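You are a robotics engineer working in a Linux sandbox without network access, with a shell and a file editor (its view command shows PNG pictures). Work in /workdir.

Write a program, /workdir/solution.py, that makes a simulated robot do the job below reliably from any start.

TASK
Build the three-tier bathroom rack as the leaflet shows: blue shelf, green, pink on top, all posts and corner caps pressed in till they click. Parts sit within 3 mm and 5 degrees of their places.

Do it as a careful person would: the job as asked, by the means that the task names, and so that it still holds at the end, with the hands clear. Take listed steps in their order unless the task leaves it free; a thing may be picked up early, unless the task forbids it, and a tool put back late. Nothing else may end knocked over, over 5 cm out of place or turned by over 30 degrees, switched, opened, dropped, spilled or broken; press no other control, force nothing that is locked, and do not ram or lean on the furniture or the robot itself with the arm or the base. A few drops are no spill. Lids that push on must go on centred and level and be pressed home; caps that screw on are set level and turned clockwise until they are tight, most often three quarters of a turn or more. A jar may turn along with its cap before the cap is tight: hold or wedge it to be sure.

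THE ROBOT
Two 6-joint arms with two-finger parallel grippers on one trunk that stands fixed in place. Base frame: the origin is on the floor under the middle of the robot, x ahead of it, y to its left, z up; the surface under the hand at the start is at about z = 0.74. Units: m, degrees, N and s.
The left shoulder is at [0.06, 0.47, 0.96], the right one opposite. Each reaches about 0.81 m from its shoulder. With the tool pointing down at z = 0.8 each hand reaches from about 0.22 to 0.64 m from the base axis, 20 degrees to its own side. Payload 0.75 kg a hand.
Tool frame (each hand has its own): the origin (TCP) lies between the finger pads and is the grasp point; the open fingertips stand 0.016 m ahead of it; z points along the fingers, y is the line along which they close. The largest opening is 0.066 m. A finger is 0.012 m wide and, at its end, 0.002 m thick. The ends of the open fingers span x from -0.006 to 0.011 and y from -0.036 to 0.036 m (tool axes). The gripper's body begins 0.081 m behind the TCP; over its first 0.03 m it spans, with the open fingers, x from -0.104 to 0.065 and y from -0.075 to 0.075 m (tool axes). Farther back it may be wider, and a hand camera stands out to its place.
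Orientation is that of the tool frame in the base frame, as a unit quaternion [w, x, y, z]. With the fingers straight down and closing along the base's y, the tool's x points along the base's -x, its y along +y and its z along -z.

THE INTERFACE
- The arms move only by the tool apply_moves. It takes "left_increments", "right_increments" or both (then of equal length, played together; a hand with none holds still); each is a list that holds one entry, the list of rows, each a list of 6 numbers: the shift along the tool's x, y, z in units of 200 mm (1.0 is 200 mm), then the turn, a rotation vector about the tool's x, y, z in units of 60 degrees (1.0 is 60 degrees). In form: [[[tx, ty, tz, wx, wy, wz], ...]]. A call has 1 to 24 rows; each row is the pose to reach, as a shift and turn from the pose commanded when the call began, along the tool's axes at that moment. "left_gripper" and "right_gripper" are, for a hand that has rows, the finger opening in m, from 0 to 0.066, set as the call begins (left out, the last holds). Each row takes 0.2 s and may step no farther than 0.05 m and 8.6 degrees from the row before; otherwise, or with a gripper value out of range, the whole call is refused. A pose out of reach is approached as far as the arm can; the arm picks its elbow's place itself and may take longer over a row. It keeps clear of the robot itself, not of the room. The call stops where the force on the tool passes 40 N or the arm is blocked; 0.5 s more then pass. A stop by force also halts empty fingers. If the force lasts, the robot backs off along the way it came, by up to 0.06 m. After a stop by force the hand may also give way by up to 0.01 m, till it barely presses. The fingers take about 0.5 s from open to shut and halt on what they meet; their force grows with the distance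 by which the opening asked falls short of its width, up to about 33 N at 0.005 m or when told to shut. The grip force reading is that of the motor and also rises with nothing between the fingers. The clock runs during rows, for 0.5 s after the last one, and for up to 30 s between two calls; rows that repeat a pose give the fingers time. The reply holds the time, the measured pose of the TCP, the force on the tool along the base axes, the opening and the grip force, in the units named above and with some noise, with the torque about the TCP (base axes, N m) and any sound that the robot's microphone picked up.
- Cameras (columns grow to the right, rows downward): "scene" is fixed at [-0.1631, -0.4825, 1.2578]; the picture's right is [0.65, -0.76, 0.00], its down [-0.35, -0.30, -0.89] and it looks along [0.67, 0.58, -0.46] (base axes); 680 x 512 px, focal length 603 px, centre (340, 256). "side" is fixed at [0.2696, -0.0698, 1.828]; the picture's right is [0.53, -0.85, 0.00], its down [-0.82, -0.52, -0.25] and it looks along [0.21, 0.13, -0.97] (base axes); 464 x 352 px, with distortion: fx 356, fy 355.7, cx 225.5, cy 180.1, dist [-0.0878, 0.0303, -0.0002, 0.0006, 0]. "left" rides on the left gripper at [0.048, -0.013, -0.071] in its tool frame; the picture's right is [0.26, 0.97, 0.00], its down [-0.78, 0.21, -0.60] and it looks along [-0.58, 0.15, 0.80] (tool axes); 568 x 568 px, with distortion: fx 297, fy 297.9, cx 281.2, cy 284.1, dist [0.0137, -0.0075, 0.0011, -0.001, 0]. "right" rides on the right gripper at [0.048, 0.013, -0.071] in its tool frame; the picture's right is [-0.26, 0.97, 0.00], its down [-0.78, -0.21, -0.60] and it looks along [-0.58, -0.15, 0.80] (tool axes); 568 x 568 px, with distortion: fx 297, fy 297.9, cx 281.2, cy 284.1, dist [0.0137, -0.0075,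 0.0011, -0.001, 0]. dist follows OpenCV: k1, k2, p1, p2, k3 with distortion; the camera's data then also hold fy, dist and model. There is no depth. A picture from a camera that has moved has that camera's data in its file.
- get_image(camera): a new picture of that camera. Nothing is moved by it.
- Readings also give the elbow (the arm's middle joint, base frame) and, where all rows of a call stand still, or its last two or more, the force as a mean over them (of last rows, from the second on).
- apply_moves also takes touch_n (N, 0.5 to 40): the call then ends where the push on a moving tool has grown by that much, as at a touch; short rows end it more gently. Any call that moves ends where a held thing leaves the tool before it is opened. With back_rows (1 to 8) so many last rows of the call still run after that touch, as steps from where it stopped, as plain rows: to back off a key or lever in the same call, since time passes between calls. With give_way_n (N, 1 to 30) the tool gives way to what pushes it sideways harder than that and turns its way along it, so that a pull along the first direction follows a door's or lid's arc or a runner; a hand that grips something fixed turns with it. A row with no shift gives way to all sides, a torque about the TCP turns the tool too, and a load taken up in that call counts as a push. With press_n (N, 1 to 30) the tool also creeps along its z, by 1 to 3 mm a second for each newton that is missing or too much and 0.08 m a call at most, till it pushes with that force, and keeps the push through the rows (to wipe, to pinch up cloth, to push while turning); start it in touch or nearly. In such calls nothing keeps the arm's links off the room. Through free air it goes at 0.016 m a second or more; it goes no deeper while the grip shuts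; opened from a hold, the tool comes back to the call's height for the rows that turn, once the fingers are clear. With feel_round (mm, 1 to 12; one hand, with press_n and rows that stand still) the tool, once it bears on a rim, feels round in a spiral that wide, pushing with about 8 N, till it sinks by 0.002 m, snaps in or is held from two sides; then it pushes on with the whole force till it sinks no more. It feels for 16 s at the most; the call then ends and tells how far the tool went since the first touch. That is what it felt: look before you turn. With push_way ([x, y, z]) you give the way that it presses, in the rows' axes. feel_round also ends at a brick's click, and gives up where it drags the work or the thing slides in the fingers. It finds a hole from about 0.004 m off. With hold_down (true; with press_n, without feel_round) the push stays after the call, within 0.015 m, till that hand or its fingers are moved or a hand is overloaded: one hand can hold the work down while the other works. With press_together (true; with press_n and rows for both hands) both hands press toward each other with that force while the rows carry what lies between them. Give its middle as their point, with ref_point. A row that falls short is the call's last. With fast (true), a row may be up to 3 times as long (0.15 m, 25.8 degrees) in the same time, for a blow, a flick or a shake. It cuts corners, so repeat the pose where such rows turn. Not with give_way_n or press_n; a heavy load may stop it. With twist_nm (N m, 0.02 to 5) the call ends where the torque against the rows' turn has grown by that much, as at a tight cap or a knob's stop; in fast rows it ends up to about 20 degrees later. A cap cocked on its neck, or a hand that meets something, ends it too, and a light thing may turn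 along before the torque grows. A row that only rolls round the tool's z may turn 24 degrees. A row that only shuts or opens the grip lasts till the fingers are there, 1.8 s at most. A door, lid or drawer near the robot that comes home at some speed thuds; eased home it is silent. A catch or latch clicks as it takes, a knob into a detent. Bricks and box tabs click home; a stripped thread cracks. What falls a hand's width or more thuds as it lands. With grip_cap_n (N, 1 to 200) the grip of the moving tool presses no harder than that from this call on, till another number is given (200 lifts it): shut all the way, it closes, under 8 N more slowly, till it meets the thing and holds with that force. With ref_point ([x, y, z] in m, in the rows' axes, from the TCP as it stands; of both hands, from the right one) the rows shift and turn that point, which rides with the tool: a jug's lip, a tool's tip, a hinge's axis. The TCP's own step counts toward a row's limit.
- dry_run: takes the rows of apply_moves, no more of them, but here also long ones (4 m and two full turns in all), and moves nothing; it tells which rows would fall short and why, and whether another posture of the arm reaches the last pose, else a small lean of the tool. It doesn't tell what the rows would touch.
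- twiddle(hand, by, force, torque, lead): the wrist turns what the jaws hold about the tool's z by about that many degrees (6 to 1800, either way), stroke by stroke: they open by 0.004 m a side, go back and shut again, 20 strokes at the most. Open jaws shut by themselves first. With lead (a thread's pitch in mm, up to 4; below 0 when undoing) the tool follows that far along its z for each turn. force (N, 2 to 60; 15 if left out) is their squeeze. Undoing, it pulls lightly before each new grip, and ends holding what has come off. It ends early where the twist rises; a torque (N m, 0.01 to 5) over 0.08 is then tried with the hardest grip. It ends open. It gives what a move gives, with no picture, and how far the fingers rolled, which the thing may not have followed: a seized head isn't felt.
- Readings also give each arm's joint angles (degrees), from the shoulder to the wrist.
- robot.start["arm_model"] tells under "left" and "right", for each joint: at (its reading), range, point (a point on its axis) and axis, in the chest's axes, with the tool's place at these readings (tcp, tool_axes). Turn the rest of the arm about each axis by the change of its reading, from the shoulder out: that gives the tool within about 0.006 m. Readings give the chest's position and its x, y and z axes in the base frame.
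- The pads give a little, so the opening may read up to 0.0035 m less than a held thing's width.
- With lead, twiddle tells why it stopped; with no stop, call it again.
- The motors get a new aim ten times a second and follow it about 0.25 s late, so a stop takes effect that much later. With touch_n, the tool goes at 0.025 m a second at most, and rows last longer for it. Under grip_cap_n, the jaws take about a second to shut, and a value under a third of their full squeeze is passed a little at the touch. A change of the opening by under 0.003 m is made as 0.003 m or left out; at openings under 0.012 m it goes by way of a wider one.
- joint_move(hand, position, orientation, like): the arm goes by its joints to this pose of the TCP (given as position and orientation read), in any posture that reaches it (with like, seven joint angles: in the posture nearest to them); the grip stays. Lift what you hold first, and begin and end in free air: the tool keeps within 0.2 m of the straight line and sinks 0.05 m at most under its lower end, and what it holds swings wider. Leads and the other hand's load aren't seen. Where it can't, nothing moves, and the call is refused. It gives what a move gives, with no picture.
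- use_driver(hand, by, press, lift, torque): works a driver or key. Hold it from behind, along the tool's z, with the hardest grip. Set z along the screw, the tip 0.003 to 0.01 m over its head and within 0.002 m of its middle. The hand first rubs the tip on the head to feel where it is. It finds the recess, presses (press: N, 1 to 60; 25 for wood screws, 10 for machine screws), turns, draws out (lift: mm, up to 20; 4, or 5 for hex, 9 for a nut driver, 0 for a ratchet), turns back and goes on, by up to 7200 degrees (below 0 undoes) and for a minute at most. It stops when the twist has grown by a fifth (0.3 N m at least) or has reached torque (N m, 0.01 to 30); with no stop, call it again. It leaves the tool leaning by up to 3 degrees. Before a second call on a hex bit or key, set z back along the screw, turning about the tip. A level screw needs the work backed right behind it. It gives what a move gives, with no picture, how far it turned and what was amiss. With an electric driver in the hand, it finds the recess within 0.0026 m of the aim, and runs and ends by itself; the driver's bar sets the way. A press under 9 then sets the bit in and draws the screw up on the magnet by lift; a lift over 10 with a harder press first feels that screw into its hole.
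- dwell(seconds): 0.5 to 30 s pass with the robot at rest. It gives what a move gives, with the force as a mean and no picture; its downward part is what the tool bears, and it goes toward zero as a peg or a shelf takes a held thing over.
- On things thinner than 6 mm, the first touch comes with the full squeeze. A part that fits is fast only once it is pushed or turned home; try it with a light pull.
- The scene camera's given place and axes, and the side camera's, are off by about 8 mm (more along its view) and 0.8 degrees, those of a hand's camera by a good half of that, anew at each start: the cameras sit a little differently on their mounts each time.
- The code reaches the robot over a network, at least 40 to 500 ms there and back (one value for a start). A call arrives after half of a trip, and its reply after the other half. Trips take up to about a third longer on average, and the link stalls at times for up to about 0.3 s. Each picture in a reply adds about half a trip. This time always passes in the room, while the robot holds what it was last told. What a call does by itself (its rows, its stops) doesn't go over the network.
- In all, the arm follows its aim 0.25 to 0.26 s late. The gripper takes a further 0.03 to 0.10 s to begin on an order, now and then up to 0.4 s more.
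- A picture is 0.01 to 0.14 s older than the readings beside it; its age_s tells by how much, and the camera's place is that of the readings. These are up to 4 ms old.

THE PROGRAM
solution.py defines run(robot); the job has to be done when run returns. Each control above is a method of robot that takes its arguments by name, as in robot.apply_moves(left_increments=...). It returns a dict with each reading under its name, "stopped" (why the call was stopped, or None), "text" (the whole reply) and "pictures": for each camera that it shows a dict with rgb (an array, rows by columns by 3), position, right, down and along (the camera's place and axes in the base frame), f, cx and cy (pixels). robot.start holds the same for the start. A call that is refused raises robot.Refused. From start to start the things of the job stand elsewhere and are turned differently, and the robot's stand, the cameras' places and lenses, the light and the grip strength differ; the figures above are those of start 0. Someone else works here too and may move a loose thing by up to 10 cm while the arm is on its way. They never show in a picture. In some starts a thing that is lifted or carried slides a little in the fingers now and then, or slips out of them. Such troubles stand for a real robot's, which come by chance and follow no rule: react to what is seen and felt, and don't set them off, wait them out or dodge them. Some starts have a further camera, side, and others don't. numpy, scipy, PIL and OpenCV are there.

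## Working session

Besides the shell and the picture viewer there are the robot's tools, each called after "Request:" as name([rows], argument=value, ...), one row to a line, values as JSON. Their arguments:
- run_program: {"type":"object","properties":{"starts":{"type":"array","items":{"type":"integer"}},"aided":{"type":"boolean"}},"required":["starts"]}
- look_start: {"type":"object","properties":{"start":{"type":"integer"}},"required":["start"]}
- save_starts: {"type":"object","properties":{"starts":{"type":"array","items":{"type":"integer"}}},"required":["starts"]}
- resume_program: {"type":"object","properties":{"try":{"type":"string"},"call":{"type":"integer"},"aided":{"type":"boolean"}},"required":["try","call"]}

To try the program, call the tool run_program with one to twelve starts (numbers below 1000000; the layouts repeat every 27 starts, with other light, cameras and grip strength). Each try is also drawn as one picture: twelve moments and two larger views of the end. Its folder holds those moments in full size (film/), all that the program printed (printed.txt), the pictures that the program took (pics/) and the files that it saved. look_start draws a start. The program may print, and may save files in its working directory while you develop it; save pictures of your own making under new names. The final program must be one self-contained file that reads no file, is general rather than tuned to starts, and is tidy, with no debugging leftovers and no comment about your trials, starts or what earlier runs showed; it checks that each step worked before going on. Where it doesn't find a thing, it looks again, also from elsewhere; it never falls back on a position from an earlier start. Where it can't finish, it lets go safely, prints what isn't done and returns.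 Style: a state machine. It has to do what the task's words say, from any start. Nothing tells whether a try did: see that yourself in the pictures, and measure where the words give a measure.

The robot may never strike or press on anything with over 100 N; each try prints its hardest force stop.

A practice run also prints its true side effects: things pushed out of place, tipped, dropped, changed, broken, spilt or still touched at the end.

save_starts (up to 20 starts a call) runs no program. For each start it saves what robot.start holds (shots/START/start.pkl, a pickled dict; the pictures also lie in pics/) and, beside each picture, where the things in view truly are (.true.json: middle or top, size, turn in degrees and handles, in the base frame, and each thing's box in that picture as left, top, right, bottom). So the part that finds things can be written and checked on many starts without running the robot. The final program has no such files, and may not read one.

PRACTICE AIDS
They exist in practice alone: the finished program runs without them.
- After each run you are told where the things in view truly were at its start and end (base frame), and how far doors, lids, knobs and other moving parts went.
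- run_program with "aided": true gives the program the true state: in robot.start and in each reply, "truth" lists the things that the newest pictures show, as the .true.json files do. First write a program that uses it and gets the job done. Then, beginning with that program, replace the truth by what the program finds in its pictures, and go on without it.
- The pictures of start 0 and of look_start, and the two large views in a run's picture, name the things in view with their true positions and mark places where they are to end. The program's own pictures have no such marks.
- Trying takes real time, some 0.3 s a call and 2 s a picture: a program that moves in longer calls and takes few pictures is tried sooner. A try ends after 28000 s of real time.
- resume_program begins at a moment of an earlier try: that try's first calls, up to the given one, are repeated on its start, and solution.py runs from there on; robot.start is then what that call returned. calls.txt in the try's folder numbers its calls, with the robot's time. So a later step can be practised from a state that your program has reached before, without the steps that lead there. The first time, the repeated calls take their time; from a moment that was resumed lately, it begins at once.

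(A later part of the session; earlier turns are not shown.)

Request:
run_program(starts=[4], aided=true)

```text
start 4: the program crashed; ended at 9 s after 8 calls; force stops 0; side effects: rk blue is still touched; picture: runs/014_start4/film.png
truly, at the start (base frame, m): blue shelf middle [0.563, 0.258, 0.761], turned 27.0 degrees; green shelf middle [0.364, 0.536, 0.757], turned 100.0 degrees; pink shelf middle [0.576, 0.52, 0.757], turned 84.0 degrees; rack post middle [0.514, 0.103, 0.795], turned 87.0 degrees; rack post middle [0.511, 0.051, 0.795], turned 87.0 degrees; rack post middle [0.508, -0.001, 0.795], turned 87.0 degrees; rack post middle [0.506, -0.053, 0.795], turned 87.0 degrees; rack post middle [0.456, 0.106, 0.795], turned 87.0 degrees; rack post middle [0.453, 0.054, 0.795], turned 87.0 degrees; rack post middle [0.451, 0.002, 0.795], turned 87.0 degrees; rack post middle [0.448, -0.05, 0.795], turned 87.0 degrees; corner cap middle [0.525, -0.123, 0.751], turned -154.0 degrees; corner cap middle [0.345, -0.007, 0.751], turned -92.0 degrees; corner cap middle [0.62, 0.092, 0.751], turned -26.0 degrees; corner cap middle [0.341, 0.182, 0.751], turned -161.0 degrees; post stand middle [0.452, 0.028, 0.751], turned -93.0 degrees
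truly, at the end (base frame, m): blue shelf middle [0.56, 0.259, 0.785], turned 27.0 degrees; green shelf middle [0.364, 0.536, 0.757], turned 100.0 degrees; pink shelf middle [0.576, 0.52, 0.757], turned 84.0 degrees; rack post middle [0.514, 0.103, 0.795], turned 87.0 degrees; rack post middle [0.511, 0.051, 0.795], turned 87.0 degrees; rack post middle [0.508, -0.001, 0.795], turned 87.0 degrees; rack post middle [0.506, -0.053, 0.795], turned 87.0 degrees; rack post middle [0.456, 0.106, 0.795], turned 87.0 degrees; rack post middle [0.453, 0.054, 0.795], turned 87.0 degrees; rack post middle [0.451, 0.002, 0.795], turned 87.0 degrees; rack post middle [0.448, -0.05, 0.795], turned 87.0 degrees; corner cap middle [0.525, -0.123, 0.751], turned -154.0 degrees; corner cap middle [0.345, -0.007, 0.751], turned -92.0 degrees; corner cap middle [0.62, 0.092, 0.751], turned -26.0 degrees; corner cap middle [0.341, 0.182, 0.751], turned -161.0 degrees; leaflet middle [0.812, 0.249, 0.873], turned -92.0 degrees
12
  [1] shelf blue share 0.78 hits 202 moved(tool) [-0.24 -0.09 -0.05] [0.   0.06 0.  ] in tool [  2.34 -70.52  42.25]
  [2] held blue share 0.63 hits 64 moved(tool) [0.64 0.14 0.07] [-0.56  0.    0.37] in tool [  5.06 -68.31  -7.91]
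Traceback (most recent call last):
  File "solution.py", line 9, in run
    H.pick_shelf('blue',site);H.set_shelf_down(site);print('call',robot.n)
    ~~~~~~~~~~~~^^^^^^^^^^^^^
  File "/tmp/_all_1000.py", line 1540, in pick_shelf
    self.gauge_shelf(arm, arm.look())
    ~~~~~~~~~~~~~~~~^^^^^^^^^^^^^^^^^
  File "/tmp/_all_1000.py", line 1502, in gauge_shelf
    raise Trouble(f'the {colour} shelf is not seen in the hand')
lib.Trouble: the blue shelf is not seen in the hand
```

```bash
cd /workdir && ls && wc -l src/*.py dev/*.py && cat solution.py && ls runs runs/014_start4
```

```text
dev
pics
runs
shots
solution.py
src
start0
v
    17 src/00_header.py
   100 src/10_geometry.py
    90 src/20_parts.py
   337 src/30_vision.py
    85 src/40_chain.py
    41 src/45_hand.py
   206 src/50_arm.py
    66 src/55_calibration.py
   147 src/60_space.py
    99 src/65_grips.py
    49 src/70_scene.py
   329 src/75_hands.py
    32 dev/base0.py
    72 dev/base1.py
    20 dev/colstat.py
     7 dev/crop.py
    20 dev/errfit.py
    42 dev/errfit2.py
    81 dev/exp.py
    12 dev/fing.py
    38 dev/fing2.py
    30 dev/fitshelf.py
    35 dev/kin0.py
    27 dev/lay.py
    19 dev/lib.py
    28 dev/meas.py
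    12 dev/mont.py
    17 dev/summ.py
    21 dev/t_cal.py
    22 dev/t_cal2.py
    44 dev/t_grips.py
    19 dev/t_hand.py
    20 dev/t_hyst.py
    15 dev/t_hyst2.py
    28 dev/t_pin.py
     8 dev/t_tmp.py
    11 dev/tau.py
   108 dev/vis0.py
  2354 total
import sys;sys.path.insert(0,'/workdir/dev')
from exp import *
def run(robot):
    robot=Spy(robot);robot.quiet=True
    L,R,sh=setup(robot,'4');robot.quiet=True
    sc=truth_scene(robot,sh);H=Hands(robot,sc);H.left,H.right=L,R
    print(len(sc.pins))
    site=flat_pose(.43,.31,.782,10*DEG)
    H.pick_shelf('blue',site);H.set_shelf_down(site);print('call',robot.n)
    posts=sorted([p for p in sc.pins if p.kind is POST],key=lambda p:p.pose[1,3])
    H.pick_pin(L,posts[-1],STAND_GRIPS);print('clicked',H.seat_pin(0,0),robot.n)
    H.pick_pin(R,posts[0],STAND_GRIPS);H.hand_over(R);H.park(R);print('clicked',H.seat_pin(0,1),robot.n)
runs:
003_start1
004_start0
005_start0
006_start26
007_start26
008_start4
009_start4
010_start4
011_start4
012_start4
012_start5
013_start4
014_start4

runs/014_start4:
calls.txt
d001.pkl
d001_shelf.jpg
d002.pkl
d002_held.jpg
film
film.png
pics
printed.txt
solution.py
```

```bash
cd /workdir && cat src/00_header.py src/10_geometry.py src/20_parts.py src/30_vision.py
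```

```text
"""Build the three-tier bathroom rack with two arms.

The hand cameras find the parts, and pictures of the shelves calibrate both
arms. The left hand does all the fitting, pointing straight down. The right
hand fetches the posts and caps and hands them over.
"""
import re
from copy import copy
from dataclasses import dataclass
from functools import cached_property
from itertools import product

import cv2
import numpy as np
from scipy.spatial.transform import Rotation


# ---------------------------------------------------------------- geometry
# Poses are 4x4 matrices. Lengths are in metres, angles in radians.

MM = 0.001
DEG = np.pi / 180
X, Y, Z = np.eye(3)


def norm(v):
    return float(np.linalg.norm(v))


def unit(v):
    v = np.asarray(v, float)
    return v / np.maximum(np.linalg.norm(v, axis=-1, keepdims=True), 1e-12)


def skew(v):
    return np.array([[0, -v[2], v[1]], [v[2], 0, -v[0]], [-v[1], v[0], 0]])


def turn(w):
    """Rotation matrix of a rotation vector."""
    a = norm(w)
    if a < 1e-12:
        return np.eye(3)
    k = skew(np.asarray(w) / a)
    return np.eye(3) + np.sin(a) * k + (1 - np.cos(a)) * (k @ k)


def turn_vector(R):
    return Rotation.from_matrix(R).as_rotvec()


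def turn_between(a, b):
    """The shortest rotation that takes direction a to direction b."""
    c = np.cross(unit(a), unit(b))
    angle = np.arctan2(norm(c), unit(a) @ unit(b))
    return turn((unit(c) if norm(c) > 1e-9 else frame_along(a)[:, 0]) * angle)


def angle_between(a, b):
    return float(np.arccos(np.clip(unit(a) @ unit(b), -1, 1)))


def frame_along(z, x=None):
    """Axes with the given z, and x as near to the given x as may be."""
    z = unit(z)
    if x is None:
        x = X if abs(z[0]) < 0.8 else Y
    y = unit(np.cross(z, x))
    return np.column_stack([np.cross(y, z), y, z])


def pose(R=None, p=(0, 0, 0)):
    T = np.eye(4)
    if R is not None:
        T[:3, :3] = R
    T[:3, 3] = p
    return T


def inverse(T):
    return pose(T[:3, :3].T, -T[:3, :3].T @ T[:3, 3])


def carry(T, P):
    return np.asarray(P) @ T[:3, :3].T + T[:3, 3]


def shifted(T, d):
    return pose(T[:3, :3], T[:3, 3] + d)


def nudged(T, x):
    """T shifted by x[:3] and turned about its own origin by x[3:]."""
    return pose(turn(x[3:]) @ T[:3, :3], T[:3, 3] + x[:3])


def gap(A, B):
    """The nudge that takes pose B to pose A."""
    return np.r_[A[:3, 3] - B[:3, 3], turn_vector(A[:3, :3] @ B[:3, :3].T)]


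def flat_pose(x, y, z, yaw):
    return pose(turn(Z * yaw), (x, y, z))


def heading(v):
    return float(np.arctan2(v[1], v[0]))


def level(angle):
    return np.array([np.cos(angle), np.sin(angle), 0.0])


def wrapped(angle, period=2 * np.pi):
    return (angle + period / 2) % period - period / 2


# ------------------------------------------------------------------- parts
# A shelf's frame lies in the middle of its top, x along its length.
# A pin is a post or a cap. Its frame lies in the shoulder that comes to rest
# on the shelf, and its z points away from the peg.

TABLE = 0.74
COLOURS = ('blue', 'green', 'pink')
SHELF_HALF = np.array([105.4, 70.5]) * MM
SHELF_WALL = 3.5 * MM
SHELF_FLOOR = 29.85 * MM
SHELF_HEIGHT = {'blue': 42 * MM, 'green': 34 * MM, 'pink': 34 * MM}
HOLES = np.array([[94, 59, 0], [-94, 59, 0], [-94, -59, 0], [94, -59, 0]]) * MM
TIER = 100 * MM
PEG = 14 * MM
STAND_HALF = np.array([100, 80]) * MM
STAND_TOP = TABLE + 22 * MM


def rings(*profile, centre=(0, 0, 0), count=48):
    """Points of a solid of revolution, from (height, radius) pairs in mm."""
    round_ = np.array([level(a) for a in np.arange(count) * 2 * np.pi / count])
    return np.vstack([(round_ * r + Z * z) * MM for z, r in profile]) + centre


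@dataclass(frozen=True, eq=False)
class PinKind:
    name: str
    radius: float
    body: float
    top: float
    pieces: tuple


LOWER_PEG = rings((-14, 4.5), (-12.5, 6), (0, 6))
POST = PinKind('post', 9 * MM, 66 * MM, 80 * MM, (
    LOWER_PEG, rings((0, 9), (66, 9)), rings((66, 6), (78.5, 6), (80, 4.5))))
CAP = PinKind('cap', 11 * MM, 18 * MM, 18 * MM, (
    LOWER_PEG, rings((0, 11), (10, 11), (14, 9.8), (17, 7), (18, 4))))
TIER_PINS = (POST, POST, CAP)
POST_ENDS_SWAPPED = pose(turn(X * np.pi), POST.body * Z)


def shelf_hull(colour):
    """Points whose convex hull is the shelf's."""
    depth = SHELF_HEIGHT[colour] / MM
    return np.vstack([rings((0, 11.4), (-32, 10.8), (-depth, 8), centre=hole, count=16)
                      for hole in HOLES])


def shelf_edges():
    """Points on the edges that a shelf shows from above.

    For each: place, direction, the side on which the plastic is lit, and the
    width of the narrowest feature beside it.
    """
    edges = []

    def line(a, b, side, width, count):
        a, b = np.array(a, float), np.array(b, float)
        for t in (np.arange(count) + 0.5) / count:
            edges.append((a + (b - a) * t, unit(b - a), side, width))

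    def arc(centre, radius, middle, half, side, width, count):
        for a in middle + half * ((2 * np.arange(count) + 1) / count - 1):
            edges.append((centre + radius * level(a), level(a + np.pi / 2), side * level(a), width))

    (long_, wide), wall, floor = SHELF_HALF / MM, SHELF_WALL / MM, -SHELF_FLOOR / MM
    for s in (1, -1):
        line((-90, s * wide, 0), (90, s * wide, 0), -s * Y, 30, 40)
        line((s * long_, -55, 0), (s * long_, 55, 0), -s * X, 30, 25)
        line((-82, s * (wide - wall), 0), (82, s * (wide - wall), 0), s * Y, 12, 30)
        line((s * (long_ - wall), -47, 0), (s * (long_ - wall), 47, 0), s * X, 12, 18)
    for hole in HOLES / MM:
        outward = heading(np.sign(hole))
        arc(hole, 11.4, outward, 0.8, -1, 30, 6)
        arc(hole, 10.8, outward + np.pi, 1.5, -1, 12, 10)
        arc(hole - 0.7 * Z, 6.1, 0, np.pi, 1, 12, 20)
    for x in np.arange(-9, 10) * 9.585:
        for y0, y1 in ((-59.2, -26.6), (-20.1, 20.1), (26.6, 59.2)):
            for s in (1, -1):
                line((x + s * 1.37, y0 + 2, floor), (x + s * 1.37, y1 - 2, floor), s * X, 4, 3)
            line((x - 1, y0, floor), (x + 1, y0, floor), -Y, 4, 1)
            line((x - 1, y1, floor), (x + 1, y1, floor), Y, 4, 1)
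    place, direction, side, width = map(np.array, zip(*edges))
    return place * MM, direction, side, width * MM


SHELF_EDGES = shelf_edges()


# ------------------------------------------------------------------ vision

WOOD = np.array([0.25, -0.51])      # log(red / green), log(blue / green)
TINT = {'blue': (-1, 0, 1.25), 'green': (-1, 1.45, -0.2), 'pink': (0.5, -1.2, 1.15)}


def ramp(x, low, high):
    return np.clip((x - low) / (high - low), 0, 1)


def chroma(rgb):
    logs = np.log(np.maximum(rgb, 0) + 3)
    return logs[..., 0] - logs[..., 1], logs[..., 2] - logs[..., 1]


def white_balance(rgb):
    """Gains that give the table in this picture its usual colour and brightness."""
    soft = cv2.GaussianBlur(np.asarray(rgb, np.float32), (0, 0), 1.5)
    a, b = chroma(soft)
    wood = (a > 0.1) & (b < -0.33) & (soft[..., 0] > 45)
    if wood.mean() < 0.03:
        return np.ones(3, np.float32)
    return (90 * np.exp([WOOD[0], 0, WOOD[1]]) / np.median(soft[wood], 0)).astype(np.float32)


def sample(image, uv):
    uv = np.asarray(uv, np.float32)
    return cv2.remap(image, uv[..., 0], uv[..., 1], cv2.INTER_CUBIC, borderMode=cv2.BORDER_REPLICATE)


class Shot:
    """A hand camera's picture, with the arm's joints as it was taken."""

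    def __init__(self, arm, picture):
        self.arm, self.q, self.opening = arm, arm.q.copy(), arm.opening
        self.rgb = np.asarray(picture['rgb'], np.float32) * arm.gains
        self.focal = np.array([picture['f'], picture.get('fy', picture['f'])], float)
        self.centre = np.array([picture['cx'], picture['cy']], float)
        self.dist = np.asarray(picture.get('dist', np.zeros(5)), float)
        self.relocate()

    def relocate(self):
        """Take the camera's place from the arm's calibration as it stands."""
        self.tool = self.arm.pose_at(self.q)
        self.eye = self.tool @ self.arm.mount

    def project(self, P):
        """Pixels of points given in the camera's frame."""
        depth = np.maximum(P[..., 2], 1e-3)
        x, y = np.clip(P[..., 0] / depth, -1.7, 1.7), np.clip(P[..., 1] / depth, -1.7, 1.7)
        k1, k2, p1, p2, k3 = self.dist
        r = x * x + y * y
        g = 1 + r * (k1 + r * (k2 + r * k3))
        return np.stack([x * g + 2 * p1 * x * y + p2 * (r + 2 * x * x),
                         y * g + p1 * (r + 2 * y * y) + 2 * p2 * x * y], -1) * self.focal + self.centre

    def pixels(self, P):
        """Pixels of points given in the base frame."""
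        return self.project(carry(inverse(self.eye), P))

    def on_plane(self, uv, height):
        """Where these pixels' rays meet a level plane; far off if they don't."""
        K = np.array([[self.focal[0], 0, self.centre[0]], [0, self.focal[1], self.centre[1]], [0, 0, 1]])
        flat = cv2.undistortPoints(np.asarray(uv, float).reshape(-1, 1, 2), K, self.dist)[:, 0]
        rays = np.c_[flat, np.ones(len(flat))] @ self.eye[:3, :3].T
        return self.eye[:3, 3] + rays * ((height - self.eye[2, 3]) / np.minimum(rays[:, 2], -0.05))[:, None]

    def lookup(self, image, uv):
        """The image's values at these pixels, and zero outside it."""
        ij = np.rint(uv).astype(int)
        size = np.array(image.shape[1::-1])
        inside = ((ij >= 0) & (ij < size)).all(-1)
        ij = np.clip(ij, 0, size - 1)
        return image[ij[..., 1], ij[..., 0]] * inside

    @cached_property
    def free(self):
        """The pixels that the hand's own fingers leave free."""
        hidden = np.zeros(self.rgb.shape[:2], np.uint8)
        for piece in finger_outlines(self.opening):
            P = carry(inverse(self.arm.mount), piece)
            uv = P[:, :2] / np.maximum(P[:, 2:], 2 * MM) * self.focal + self.centre
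            cv2.fillConvexPoly(hidden, cv2.convexHull(np.rint(uv).astype(np.int32)), 1)
        hidden[[0, -1]] = hidden[:, [0, -1]] = 1
        margin = 4 if self.arm.calibrated else 20
        return cv2.distanceTransform(1 - hidden, cv2.DIST_L2, 3) > margin

    def without(self, pieces):
        """A copy in which the pixels behind these convex pieces don't count."""
        hidden = np.zeros(self.rgb.shape[:2], np.uint8)
        for piece in pieces:
            if carry(inverse(self.eye), piece)[:, 2].min() > 0.01:
                cv2.fillConvexPoly(hidden, cv2.convexHull(np.rint(self.pixels(piece)).astype(np.int32)), 1)
        other = copy(self)
        other.free = self.free & (cv2.dilate(hidden, np.ones((9, 9), np.uint8)) == 0)
        return other

    @cached_property
    def soft(self):
        return cv2.GaussianBlur(self.rgb, (0, 0), 1.0)

    @cached_property
    def hues(self):
        return chroma(self.soft)

    @cached_property
    def greyness(self):
        """How much each pixel looks like white or grey plastic."""
        a, b = self.hues
        return (ramp(b, -0.42, -0.27) * ramp(b, 0.3, 0.18) * ramp(np.abs(a), 0.32, 0.2)).astype(np.float32)

    def coloured(self, colour):
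        """The pixels that have this shelf's colour."""
        a, b = self.hues
        hue = {'blue': (a < -0.25) & (b > 0.14), 'green': (a < -0.2) & (b < -0.13),
               'pink': (a > 0.2) & (b > -0.17)}[colour]
        return hue & (self.soft.max(2) > 28)


@dataclass
class Marks:
    """Points of a model, each with the picture edge that it should lie on."""
    points: np.ndarray
    targets: np.ndarray
    normals: np.ndarray
    weights: np.ndarray


@dataclass
class Fit:
    pose: np.ndarray
    information: np.ndarray
    hits: float
    count: int

    @property
    def share(self):
        """The part of the model's visible edges that the pictures bear out."""
        return self.hits / max(self.count, 1)


def belief(shift, spin, axes=np.eye(3)):
    """Information matrix from standard deviations along and about some axes."""
    H = np.zeros((6, 6))
    for k, spread in ((0, shift), (3, spin)):
        H[k:k + 3, k:k + 3] = axes @ np.diag(1 / (np.ones(3) * spread) ** 2) @ axes.T
    return H


def fit(shots, measure, start, prior, reaches, expected=None):
    """Move a model till it lies on the pictures' edges.

    measure(shot, model pose in the camera, reach) gives the marks; prior says
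    how firmly the model is held to the expected pose.
    """
    T, expected = start, start if expected is None else expected
    for reach in reaches:
        found = [(shot, measure(shot, inverse(shot.eye) @ T, reach)) for shot in shots]
        found = [(shot, marks) for shot, marks in found if marks is not None]
        if not found:
            return Fit(T, prior, 0, 0)
        for _ in range(3):
            H, pull, hits = np.zeros((6, 6)), prior @ gap(expected, T), 0
            for shot, marks in found:
                P = carry(inverse(shot.eye) @ T, marks.points)
                error = ((marks.targets - shot.project(P)) * marks.normals).sum(1)
                across = marks.normals * shot.focal / P[:, 2:]
                slope = np.c_[across, -(across * P[:, :2]).sum(1) / P[:, 2]] @ shot.eye[:3, :3].T
                rows = np.c_[slope, np.cross(marks.points @ T[:3, :3].T, slope)]
                weights = marks.weights / (1 + (4 * error / reach) ** 2)
                H += (rows * weights[:, None]).T @ rows
                pull += rows.T @ (weights * error)
                hits += marks.weights[np.abs(error) < 0.4 * reach].sum()
            T = nudged(T, np.linalg.solve(H + prior, pull))
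    return Fit(T, H, hits, sum(len(marks.points) for _, marks in found))


def profiles(image, uv, normals, steps):
    """The image's values across each edge, averaged a little along it."""
    line = uv[:, None] + normals[:, None] * steps[None, :, None]
    along = np.c_[-normals[:, 1], normals[:, 0]][:, None]
    return sum(sample(image, line + k * along) for k in (-1, 0, 1)) / 3


def best_peaks(slopes, merit, steps, reach):
    """For each profile, where its best rise lies and how good it is."""
    peak = (slopes[:, 1:-1] >= slopes[:, 2:]) & (slopes[:, 1:-1] > slopes[:, :-2])
    merit = np.where(peak, np.maximum(merit[:, 1:-1], 0), 0)
    rows, best = np.arange(len(slopes)), (merit * np.exp(-0.5 * (steps[1:-1] / reach) ** 2)).argmax(1)
    a, b, c = (slopes[rows, best + k] for k in range(3))
    fine = 0.25 * np.clip((a - c) / np.minimum(a - 2 * b + c, -1e-6), -1, 1)
    return steps[best + 1] + fine, merit[rows, best]


def shelf_marks(colour):
    """Measures the rim, holes and floor slots of a shelf."""
    channels = {}

    def measure(shot, T, reach):
        if shot not in channels:
            channels[shot] = cv2.GaussianBlur(shot.rgb @ np.float32(TINT[colour]), (0, 0), 0.6)
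        place, direction, side, width = SHELF_EDGES
        P, eye = carry(T, place), inverse(T)[:3, 3]
        uv = shot.project(P)
        tangent = unit(shot.project(carry(T, place + direction * 1e-4)) - uv)
        normals = np.c_[-tangent[:, 1], tangent[:, 0]]
        scale = ((shot.project(carry(T, place + side * 1e-4)) - uv) * normals).sum(1) / 1e-4
        normals *= np.sign(scale)[:, None]
        seen = (P[:, 2] > 0.02) & shot.lookup(shot.free, uv) & (eye[2] > 0.02)
        seen &= np.abs(scale) * width > min(0.9 * reach, 6)
        at_top = place + (eye - place) * (place[:, 2] / (place[:, 2] - eye[2]))[:, None]
        open_floor = (np.abs(at_top[:, :2]) < SHELF_HALF - 6 * MM).all(1)
        for hole, t in product(HOLES, (0, 0.5, 1)):
            open_floor &= np.linalg.norm((place + (at_top - place) * t - hole)[:, :2], axis=1) > 14 * MM
        seen &= open_floor | (place[:, 2] > -5 * MM)
        if seen.sum() < 20:
            return None
        steps = np.arange(-reach - 1, reach + 1.01, 0.5)
        values = profiles(channels[shot], uv[seen], normals[seen], steps)
        slopes = values[:, 2:] - values[:, :-2]
        offset, strength = best_peaks(slopes, slopes, steps[1:-1], reach)
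        weights = np.clip(strength / max(np.percentile(strength, 70), 3), 0, 1)
        return Marks(place[seen], uv[seen] + normals[seen] * offset[:, None], normals[seen], weights)

    return measure


def silhouette(shot, T, pieces, spacing=2.0):
    """Points on the outline of convex pieces, with the normals pointing in."""
    hulls = []
    for piece in pieces:
        uv = shot.project(carry(T, piece))
        order = cv2.convexHull(uv.astype(np.float32), returnPoints=False)[:, 0]
        sides = np.roll(uv[order], -1, 0) - uv[order]
        hulls.append((piece[order], uv[order], np.linalg.norm(sides, axis=1), unit(sides[:, ::-1] * [-1, 1])))
    points, normals = [], []
    for n, (corners, _, lengths, inward) in enumerate(hulls):
        ends = np.cumsum(lengths)
        marks = np.arange(0, ends[-1], spacing)
        k = np.searchsorted(ends, marks, 'right')
        t = (1 - (ends[k] - marks) / lengths[k])[:, None]
        P = corners[k] * (1 - t) + np.roll(corners, -1, 0)[k] * t
        outside = shot.project(carry(T, P)) - 1.5 * inward[k]
        bare = np.ones(len(P), bool)
        for _, uv, _, other in hulls[:n] + hulls[n + 1:]:
            bare &= (outside @ other.T - (uv * other).sum(1)).min(1) < -0.5
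        points.append(P[bare])
        normals.append(inward[k][bare])
    return np.vstack(points), np.vstack(normals)


def pin_marks(kind):
    """Measures the outline of a post or cap."""

    def measure(shot, T, reach):
        if T[2, 3] < 0.02:
            return None
        points, normals = silhouette(shot, T, kind.pieces)
        P = carry(T, points)
        uv = shot.project(P)
        seen = (P[:, 2] > 0.02) & shot.lookup(shot.free, uv)
        if seen.sum() < 10:
            return None
        points, normals, uv = points[seen], normals[seen], uv[seen]
        steps = np.arange(-reach - 3, reach + 3.01, 0.5)
        values = profiles(shot.rgb, uv, normals, steps)
        grey = profiles(shot.greyness, uv, normals, steps)
        slopes = np.linalg.norm(values[:, 6:-4] - values[:, 4:-6], axis=2)
        inner, outer = grey[:, 10:], grey[:, :-10]
        merit = np.sqrt(slopes) * inner * (1 - 0.6 * outer)
        offset, strength = best_peaks(slopes, merit, steps[5:-5], reach)
        return Marks(points, uv + normals * offset[:, None], normals, ramp(strength, 0.8, 2.6))

    return measure


def hull_marks(points, blob):
    """Lays the convex hull of a model's points round a blob of pixels."""
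    normals = np.array([level(a)[:2] for a in np.arange(40) * np.pi / 20])
    rim = cv2.convexHull(cv2.findNonZero(blob.astype(np.uint8)))[:, 0].astype(float)
    targets = rim[(rim @ normals.T).argmax(0)] + 0.5 * normals

    def measure(shot, T, reach):
        uv = shot.project(carry(T, points))
        outmost = (uv @ normals.T).argmax(0)
        cut_off = ~shot.lookup(shot.free, uv[outmost]) | ~shot.lookup(shot.free, targets + 4 * normals)
        too_small = ((targets - uv[outmost]) * normals).sum(1) > 0
        return Marks(points[outmost], targets, normals, 1.0 * (too_small | ~cut_off))

    return measure


def blobs(mask, gap_=0, least=20):
    """The mask's connected patches, largest first, with gaps this wide bridged."""
    mask = cv2.morphologyEx(mask.astype(np.uint8), cv2.MORPH_OPEN, np.ones((2, 2), np.uint8), anchor=(0, 0))
    joined = cv2.dilate(mask, np.ones((gap_ + 1, gap_ + 1), np.uint8))
    _, labels, stats, _ = cv2.connectedComponentsWithStats(joined)
    areas = stats[1:, cv2.CC_STAT_AREA]
    return [(labels == k + 1) & (mask > 0) for k in np.argsort(-areas)[:40] if areas[k] >= least]


def blob_middle(shot, blob, height):
    """The middle and the area of a blob, laid on a level plane."""
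    rim = shot.on_plane(cv2.convexHull(cv2.findNonZero(blob.astype(np.uint8)))[:, 0], height)
    return (rim.min(0) + rim.max(0)) / 2, cv2.contourArea(rim[:, :2].astype(np.float32))


def refine_shelf(shot, colour, start, prior, coarse=True):
    reaches = (10, 7, 5, 3, 2, 2) if coarse else (4, 3, 2, 2)
    return fit([shot], shelf_marks(colour), start, prior, reaches)


def good_shelf(found):
    return found is not None and found.share > 0.5 and found.hits > 70


def find_shelf(shot, colour, height):
    """Look for a level shelf whose top is at about this height."""
    doubt = 1 if shot.arm.calibrated else 6
    prior = belief((0.1, 0.1, doubt * 2 * MM), (doubt * 0.5 * DEG, doubt * 0.5 * DEG, 1))
    best = None
    for blob in blobs(shot.coloured(colour) & shot.free, 6, 300)[:3]:
        middle, area = blob_middle(shot, blob, height - 0.01)
        if not 0.008 < area < 0.07:
            continue
        measure = hull_marks(shelf_hull(colour), blob)
        guesses = [fit([shot], measure, flat_pose(*middle[:2], height, yaw), prior, (200, 80, 40, 20, 10, 6))
                   for yaw in np.arange(4) * np.pi / 4]
        for guess in sorted(guesses, key=lambda g: -g.hits)[:2]:
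            found = refine_shelf(shot, colour, guess.pose, belief(0.01, 3 * DEG))
            if best is None or found.hits > best.hits:
                best = found
        if good_shelf(best):
            return best
    return None
```

```bash
cd /workdir && cat src/40_chain.py src/45_hand.py src/50_arm.py src/55_calibration.py
```

```text
# -------------------------------------------------------------- kinematics

JOINTS = [0, 1, 3, 4, 5, 6]         # the readings' third joint doesn't exist
DOWN = np.diag([-1.0, 1.0, -1.0])   # fingers down, the camera toward the robot


def aimed(azimuth, tilt=0.0, roll=0.0):
    """Tool axes with the fingers swung up by tilt toward this azimuth."""
    return turn(Z * azimuth) @ turn(-Y * tilt) @ DOWN @ turn(Z * roll)


def about_z(a):
    c, s = np.cos(a), np.sin(a)
    return np.array([[c, -s, 0], [s, c, 0], [0, 0, 1]])


def about_y(a):
    c, s = np.cos(a), np.sin(a)
    return np.array([[c, 0, s], [0, 1, 0], [-s, 0, c]])


class Chain:
    """An arm's geometry: waist, shoulder, elbow and a three-axis wrist."""

    def __init__(self, model, chest):
        points, axes = np.array(model['point'])[JOINTS] + chest, np.array(model['axis'])[JOINTS]
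        self.shoulder, elbow, wrist, tcp = points[1], points[2], points[4], np.array(model['tcp']) + chest
        self.upper, self.fore, self.hand = norm(elbow - self.shoulder), norm(wrist - elbow), norm(tcp - wrist)
        self.signs = np.sign([axes[0] @ Z, 1, 1, axes[3] @ (wrist - elbow), 1, axes[5] @ (tcp - wrist)])
        self.home = self.angles(model['at'])
        rise = elbow - self.shoulder
        self.crank = np.arctan2(rise @ level(self.home[0]), rise[2]) - self.home[1]
        low, high = np.array(model['range'])[JOINTS].T * DEG
        # The elbow is kept bent, and the wrist off its straight, singular pose.
        self.low = np.maximum(low + 6 * DEG, np.array([-110, -70, 26, -180, 16, -180]) * DEG)
        self.high = np.minimum(high - np.array([6, 1.8, 6, 6, 6, 6]) * DEG,
                               np.array([110, 180, 150, 180, 118, 180]) * DEG)
        self.top = high - 0.1 * DEG

    def angles(self, reading):
        return np.array(reading, float)[JOINTS] * DEG * self.signs

    def frames(self, q):
        """A point on each joint's axis, the axes, and the tool's pose."""
        waist = about_z(q[0])
        elbow = self.shoulder + self.upper * (waist @ about_y(q[1] + self.crank)[:, 2])
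        fore = waist @ about_y(q[1] + q[2])
        wrist = elbow + self.fore * fore[:, 2]
        rolled = fore @ about_z(q[3])
        R = rolled @ about_y(q[4]) @ about_z(q[5])
        return (np.array([self.shoulder, self.shoulder, elbow, wrist, wrist, wrist]),
                np.array([Z, waist[:, 1], waist[:, 1], fore[:, 2], rolled[:, 1], R[:, 2]]),
                pose(R, wrist + self.hand * R[:, 2]))

    def forward(self, q):
        return self.frames(q)[2]

    def jacobian(self, q, point):
        """How a point that rides with the tool shifts and turns with each joint."""
        points, axes, _ = self.frames(q)
        return np.vstack([np.cross(axes, point - points).T, axes.T])

    def levers(self, q):
        """The arm of the gripper's weight about each joint."""
        points, axes, T = self.frames(q)
        arms = T[:3, 3] - 0.1 * T[:3, 2] - points
        return axes[:, 1] * arms[:, 0] - axes[:, 0] * arms[:, 1]

    def backward(self, T):
        """The joint angles for a tool pose, or None if it is too far."""
        d = T[:3, 3] - self.hand * T[:3, 2] - self.shoulder
        cos_bend = (d @ d - self.upper ** 2 - self.fore ** 2) / (2 * self.upper * self.fore)
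        if abs(cos_bend) > 1:
            return None
        bend, waist = np.arccos(cos_bend), heading(d)
        lean = np.arctan2(np.hypot(d[0], d[1]), d[2]) - np.arctan2(
            self.fore * np.sin(bend), self.upper + self.fore * cos_bend)
        M = (about_z(waist) @ about_y(lean + bend)).T @ T[:3, :3]
        return np.array([waist, lean - self.crank, bend + self.crank, np.arctan2(M[1, 2], M[0, 2]),
                         np.arccos(np.clip(M[2, 2], -1, 1)), np.arctan2(M[2, 1], -M[2, 0])])

    def allows(self, q, leeway):
        return bool((q > self.low - leeway).all() and (q < self.high + leeway).all())


# ------------------------------------------------------ the gripper's shape

OPEN = 0.066
FINGERTIP = 16 * MM     # how far the fingertips stand ahead of the TCP
PAD = 3 * MM            # how far the pads' middle lies along the tool's x


def finger_outlines(opening):
    """Convex pieces that cover what the hand's camera sees of the fingers."""
    finger = [(8, 0, 16), (-1.5, 0, 16), (8, 1, 16), (24, 32, -55), (-30, 8, -62), (-30, 90, -62)]
    slider = [(x, y, z) for y in (4, 60) for x, z in ((26.5, -46), (15, -42), (5, -60), (28, -60))]
    return [(np.array(piece) * MM + Y * opening / 2) * [1, s, 1] for s in (1, -1) for piece in (finger, slider)]


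FINGER_STEPS = (16, 12, 7, 2, -4, -11, -20, -32, -45, -72)
FINGER_BOXES = 2 * (len(FINGER_STEPS) - 1)


def hand_boxes(opening):
    """Low and high corners of boxes round the fingers, then the rail, cameras and wrist."""
    boxes = []
    for front, back in zip(FINGER_STEPS, FINGER_STEPS[1:]):
        d = min(16 - (front + 2 * back) / 3, 62)
        for s in (1, -1):
            ys = sorted(s * (opening / 2 / MM + np.array([0, 1.8 + 0.46 * d])))
            boxes.append([(-1.5 - 0.38 * d, ys[0], back), (8 + 0.27 * d, ys[1], front)])
    boxes += [[(-22, -76, -98), (24, 76, -71)], [(20, -27, -92), (56, 27, -69)], [(56, -27, -88), (65, 27, -78)],
              [(-105, -28, -140), (-20, 28, -93)], [(-34, -38, -225), (34, 38, -92)]]
    return np.array(boxes) * MM


def box_distances(P, boxes):
    """Signed distance of each point (rows) from each box (columns)."""
    out = np.maximum(boxes[:, 0] - P[:, None], P[:, None] - boxes[:, 1])
    return np.sqrt((np.maximum(out, 0) ** 2).sum(2)) + np.minimum(out.max(2), 0)


def box_corners(boxes):
    return np.concatenate([np.where(pick, boxes[:, 1], boxes[:, 0]) for pick in product((0, 1), repeat=3)])


# ------------------------------------------------------------------ an arm

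class Trouble(Exception):
    """A step didn't go as planned; the state machine looks again."""


def quaternion_axes(wxyz):
    return Rotation.from_quat(np.roll(wxyz, -1)).as_matrix()


def camera_pose(picture):
    u, _, v = np.linalg.svd(np.column_stack([picture['right'], picture['down'], picture['along']]))
    return pose(u @ v, picture['position'])


class Arm:
    """Moves one arm to true poses, in spite of its reading errors and friction.

    Joint angles are always as read. A joint starts to move only once its
    command leads it by its dead band, so the command is kept that far ahead.
    """

    BAND = np.array([0.13, 1.0, 0.4, 0.18, 0.28, 0.16]) * DEG
    STIFFNESS = np.array([2.0, 2.0, 2.5, 0.6, 0.6, 0.3]) / DEG

    def __init__(self, robot, side):
        self.robot, self.side = robot, side
        start = robot.start
        self.chain = Chain(start['arm_model'][side], np.array(start['chest position']))
        picture = start['pictures'].get(side) or robot.get_image(camera=side)['pictures'][side]
        self.gains = white_balance(picture['rgb'])
        self.given_mount = inverse(self.chain.forward(self.chain.home)) @ camera_pose(picture)
        self.errors = np.zeros(21)      # joint offsets, joint sag, camera mount, shift of the base
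        self.calibrated = False
        self.band = self.BAND
        self.doubt = np.array([np.diag([DEG, 0.25 * band]) ** 2 for band in self.BAND])
        self.load, self.clicks = None, 0
        self.read(start)
        self.command = self.q.copy()

    @property
    def mount(self):
        return nudged(self.given_mount, self.errors[12:18])

    @property
    def pose(self):
        return self.pose_at(self.q)

    def bent(self, q):
        """The true joint angles for these readings."""
        return q + self.errors[:6] + self.errors[6:12] * self.chain.levers(q)

    def pose_at(self, q):
        return shifted(self.chain.forward(self.bent(q)), self.errors[18:])

    def solve(self, T, leeway=0.0):
        """The readings at which the tool truly has this pose, or None."""
        true = self.chain.backward(shifted(T, -self.errors[18:]))
        if true is None:
            return None
        q = true - self.errors[:6]
        q = q + true - self.bent(q)
        return q if self.chain.allows(q, leeway) else None

    def azimuth(self, point):
        return heading(point - self.chain.shoulder)

    def read(self, reply):
        q = self.chain.angles(reply[self.side + '_joint angles'])
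        T = pose(quaternion_axes(reply[self.side + '_orientation']), reply[self.side + '_position'])
        # The joint readings are rounded; the pose reading sharpens them.
        trust = np.repeat([1 / (0.2 * MM), 1 / (0.1 * DEG)], 3)
        J = self.chain.jacobian(q, T[:3, 3]) * trust[:, None]
        error = gap(T, self.chain.forward(q)) * trust
        self.q = q + np.linalg.solve(J.T @ J + np.eye(6) / (0.05 * DEG) ** 2, J.T @ error)
        self.opening = reply[self.side + '_grip_width']
        self.force = np.array(reply[self.side + '_contact_force'])

    def look(self):
        picture = self.robot.get_image(camera=self.side)['pictures'][self.side]
        q = self.chain.backward(camera_pose(picture) @ inverse(self.given_mount))
        if q is not None and np.abs(q - self.q).max() < 3 * DEG:
            self.q = q
        return Shot(self, picture)

    def send(self, rows, opening=None):
        """One call of apply_moves; rows are poses relative to the command."""
        order = {self.side + '_increments': [[
            np.r_[row[:3, 3] / 0.2, turn_vector(row[:3, :3]) / (60 * DEG)].tolist() for row in rows]]}
        if opening is not None:
            order[self.side + '_gripper'] = float(np.clip(opening, 0, OPEN))
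        reply = self.robot.apply_moves(**order)
        self.read(reply)
        self.clicks += len(re.findall('snap|click', reply['text']))
        if reply['stopped'] or 'out of reach' in reply['text']:
            self.command = self.q.copy()
            self.doubt[:, 0, 0] += DEG ** 2
            raise Trouble(f"the {self.side} arm was stopped: {reply['stopped'] or 'out of reach'}")

    def play(self, commands, opening=None):
        """Run through these joint commands."""
        steps, last = [], self.command
        for q in np.minimum(commands, self.chain.top):
            step = gap(self.chain.forward(q), self.chain.forward(last))
            count = int(max(norm(step[:3]) / 0.044, norm(step[3:]) / (7.8 * DEG))) + 1
            steps += [last + (q - last) * (k + 1) / count for k in range(count)]
            last = q
        for chunk in np.array_split(steps, -(-len(steps) // 24)):
            back = inverse(self.chain.forward(self.command))
            self.send([back @ self.chain.forward(q) for q in chunk], opening)
            self.command, opening = chunk[-1], None

    def follow(self, path, touching=False, opening=None):
        """Take the joints along a path, leading each by its dead band."""
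        commands, command, last, ways = [], self.command, self.q, np.zeros(6)
        start = turned_at = self.q
        for q in path:
            moves = np.abs(q - last) > 0.03 * DEG
            turned_at = np.where(moves & (np.sign(q - last) != ways), last, turned_at)
            ways = np.where(moves, np.sign(q - last), ways)
            last = np.where(moves, q, last)
            command = np.where(moves, q + ways * self.band, command)
            commands.append(command)
        self.play(commands + commands[-1:], opening)
        if not touching:
            self.learn(ways, (self.q - turned_at) * ways > 0.1 * DEG, norm(np.ptp([start, *path], axis=0)))

    def learn(self, ways, followed, travel):
        """Kalman update of each joint's command and dead band, from how far it trails."""
        self.doubt += np.diag([0.05 * DEG + 0.012 * travel, 0.005 * DEG + 0.0003 * travel]) ** 2
        surprise = self.command - self.q - ways * self.band
        surprise = np.where(followed, surprise, ways * np.maximum(ways * surprise + 0.05 * DEG, 0))
        seen = np.c_[np.abs(ways), ways]
        spread = np.einsum('jab,jb->ja', self.doubt, seen)
        gain = spread / ((spread * seen).sum(1) + (0.14 * DEG) ** 2)[:, None]
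        self.command = self.command - gain[:, 0] * surprise
        self.band = np.clip(self.band + gain[:, 1] * surprise, 0.4 * self.BAND, 2.2 * self.BAND)
        self.doubt -= gain[:, :, None] * spread[:, None, :] * followed[:, None, None]

    def swing(self, *goals, opening=None):
        """Go through free air by the joints, easing in and out."""
        path, last = [], self.q
        for q in goals:
            way = gap(self.pose_at(q), self.pose_at(last))
            count = int(max(norm(way[:3]) / 0.03, np.abs(q - last).max() / (6 * DEG), norm(way[3:]) / (6 * DEG))) + 2
            path += [last + (q - last) * (1 - np.cos(np.pi * (k + 1) / count)) / 2 for k in range(count)]
            last = q
        self.follow(path, opening=opening)

    def line_to(self, T, step):
        """Joint angles along a straight line from here, or None."""
        start = self.pose
        way = gap(T, start)
        count = int(max(norm(way[:3]) / step, norm(way[3:]) / (4 * DEG))) + 1
        path = [self.solve(nudged(start, way * np.sin(np.pi / 2 * (k + 1) / count)), 3 * DEG) for k in range(count)]
        if any(q is None for q in path) or np.abs(np.diff([self.q] + path, axis=0)).max() > 40 * DEG:
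            return None
        return path

    def slide(self, T, step=0.012, touching=False):
        """Go straight to a pose."""
        path = self.line_to(T, step)
        if path is None:
            raise Trouble(f'the {self.side} arm cannot go straight there')
        self.follow(path, touching)

    def settle(self, T, point=(0, 0, 0), within=(0.6 * MM, 0.6 * MM, 1.2 * MM), axes=None, twist=1.0 * DEG, tries=7):
        """Trim till a point of the tool is where pose T puts it, within so much along these axes."""
        scale = belief(within, twist, T[:3, :3] if axes is None else axes)
        for attempt in range(tries + 1):
            here = self.pose
            error = np.r_[carry(T, point) - carry(here, point), gap(T, here)[3:]]
            misfit = np.sqrt(error @ scale @ error)
            if misfit < 1.1 + 0.08 * attempt or attempt == tries:
                return misfit
            J = self.chain.jacobian(self.bent(self.q), carry(here, point))
            effort = np.diag((self.band / self.band.min()) / DEG ** 2)
            change = np.linalg.solve(J.T @ scale @ J + effort, J.T @ scale @ error)
            self.follow([self.q + 0.85 * change])

    def press(self, point, force, travel):
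        """Push a point of the tool straight down, harder and harder. True if it clicks.

        Each joint's command is moved by what its spring needs to bear the
        force, so the tool neither leans nor shoves sideways.
        """
        clicks, start, rest = self.clicks, self.pose, self.command
        tip = carry(start, point)
        J = self.chain.jacobian(self.bent(self.q), tip)
        spring = lambda push: J[:3].T @ push / self.STIFFNESS
        push, side = 0.0, np.zeros(3)
        for _ in range(14):
            push += np.clip(force + 1 - self.force[2], 3, 6)
            self.play([rest + spring(side - push * Z) * t + self.command * 0 for t in (1, 1, 1)])
            error = gap(self.pose, start)
            sunk = tip[2] - carry(self.pose, point)[2]
            print('    press', round(push, 1), 'side', side, 'F', self.force, 'sunk', round(sunk / MM, 1), 'tip', (carry(self.pose, point) - tip) / MM, 'rot', error[3:] / DEG, 'lag', (self.command - self.q) / DEG, self.clicks - clicks)
            if self.clicks > clicks or sunk > travel or self.force[2] > force:
                break
        self.play([self.command + (self.q - self.command) * t for t in (0.4, 0.8, 1)])
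        return self.clicks > clicks

    def grip(self, opening):
        """Set the fingers, with the arm standing still."""
        self.send([np.eye(4)] * 3, opening)
        return self.opening
# ------------------------------------------------------------- calibration

class Calibration:
    """Finds both arms' reading errors from their views of shelves on the table.

    Each view has the shelf's place as three unknowns. They are tied to those of
    the view before, unless the shelf has been moved in between.
    """

    SPREAD = np.r_[[3 * DEG] * 6, np.array([0.02, 0.7, 0.7, 0.7, 0.7, 0.02]) * DEG,
                   [4 * MM] * 3, [0.5 * DEG] * 3, [1.5 * MM] * 3]

    def __init__(self, arms):
        self.arms, self.views = arms, []

    def add(self, shot, colour, found):
        T = found.pose
        spread = np.linalg.inv(found.information + belief(0.05, 0.5)) + np.diag(
            np.repeat([0.3 * MM, 0.08 * DEG], 3) ** 2)
        self.views.append((shot.arm, shot.q, inverse(shot.eye) @ T, np.linalg.inv(spread), colour))

    def solve(self):
        """Refit the errors. Gives the views' typical misfit in standard deviations."""
        each = len(self.SPREAD)
        shared = each * len(self.arms)
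        size = shared + 3 * len(self.views)
        sights = [arm.pose_at(q) @ arm.mount @ seen for arm, q, seen, _, _ in self.views]
        places = np.array([[T[0, 3], T[1, 3], heading(T[:3, 0])] for T in sights])
        for tie in np.geomspace(0.03, 0.1 * MM, 12):
            H, pull, misfits, before = np.zeros((size, size)), np.zeros(size), [], {}

            def add(columns, J, W, error):
                H[np.ix_(columns, columns)] += J.T @ W @ J
                pull[columns] += J.T @ W @ error

            for k, arm in enumerate(self.arms):
                add(each * k + np.arange(each), np.eye(each), np.diag(self.SPREAD ** -2), -arm.errors)
            for n, (arm, q, seen, W, colour) in enumerate(self.views):
                own = shared + 3 * n + np.arange(3)
                tool = arm.pose_at(q)
                eye = tool @ arm.mount
                T = eye @ seen
                error = gap(flat_pose(*places[n, :2], TABLE + SHELF_HEIGHT[colour], places[n, 2]), T)
                joints, R = arm.chain.jacobian(arm.bent(q), T[:3, 3]), tool[:3, :3]
                mount = np.block([[R, -skew(T[:3, 3] - eye[:3, 3]) @ R], [np.zeros((3, 3)), R]])
                J = np.c_[joints, joints * arm.chain.levers(q), mount, np.eye(6, 3), -np.eye(6)[:, [0, 1, 5]]]
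                misfits.append(np.sqrt(error @ W @ error / 6))
                trust = 1 / (1 + (misfits[-1] / (2 + tie / MM)) ** 2) ** 2
                add(np.r_[each * self.arms.index(arm) + np.arange(each), own], J, W * trust, error)
                if colour in before:
                    m, others = before[colour]
                    jump = places[m] - places[n]
                    jump[2] = wrapped(jump[2], np.pi)
                    W = np.diag((np.array([1, 1, 10]) * tie) ** -2)
                    trust = 1 / (1 + jump @ W @ jump / 9) ** 2
                    add(np.r_[own, others], np.c_[np.eye(3), -np.eye(3)], W * trust, jump)
                before[colour] = n, own
            step = np.linalg.solve(H, pull)
            for k, arm in enumerate(self.arms):
                arm.errors = arm.errors + step[each * k:each * (k + 1)]
            places += step[shared:].reshape(-1, 3)
        self.covariance = np.linalg.inv(H)
        self.places, self.misfits = places, np.array(misfits)
        return float(np.median(misfits))
```

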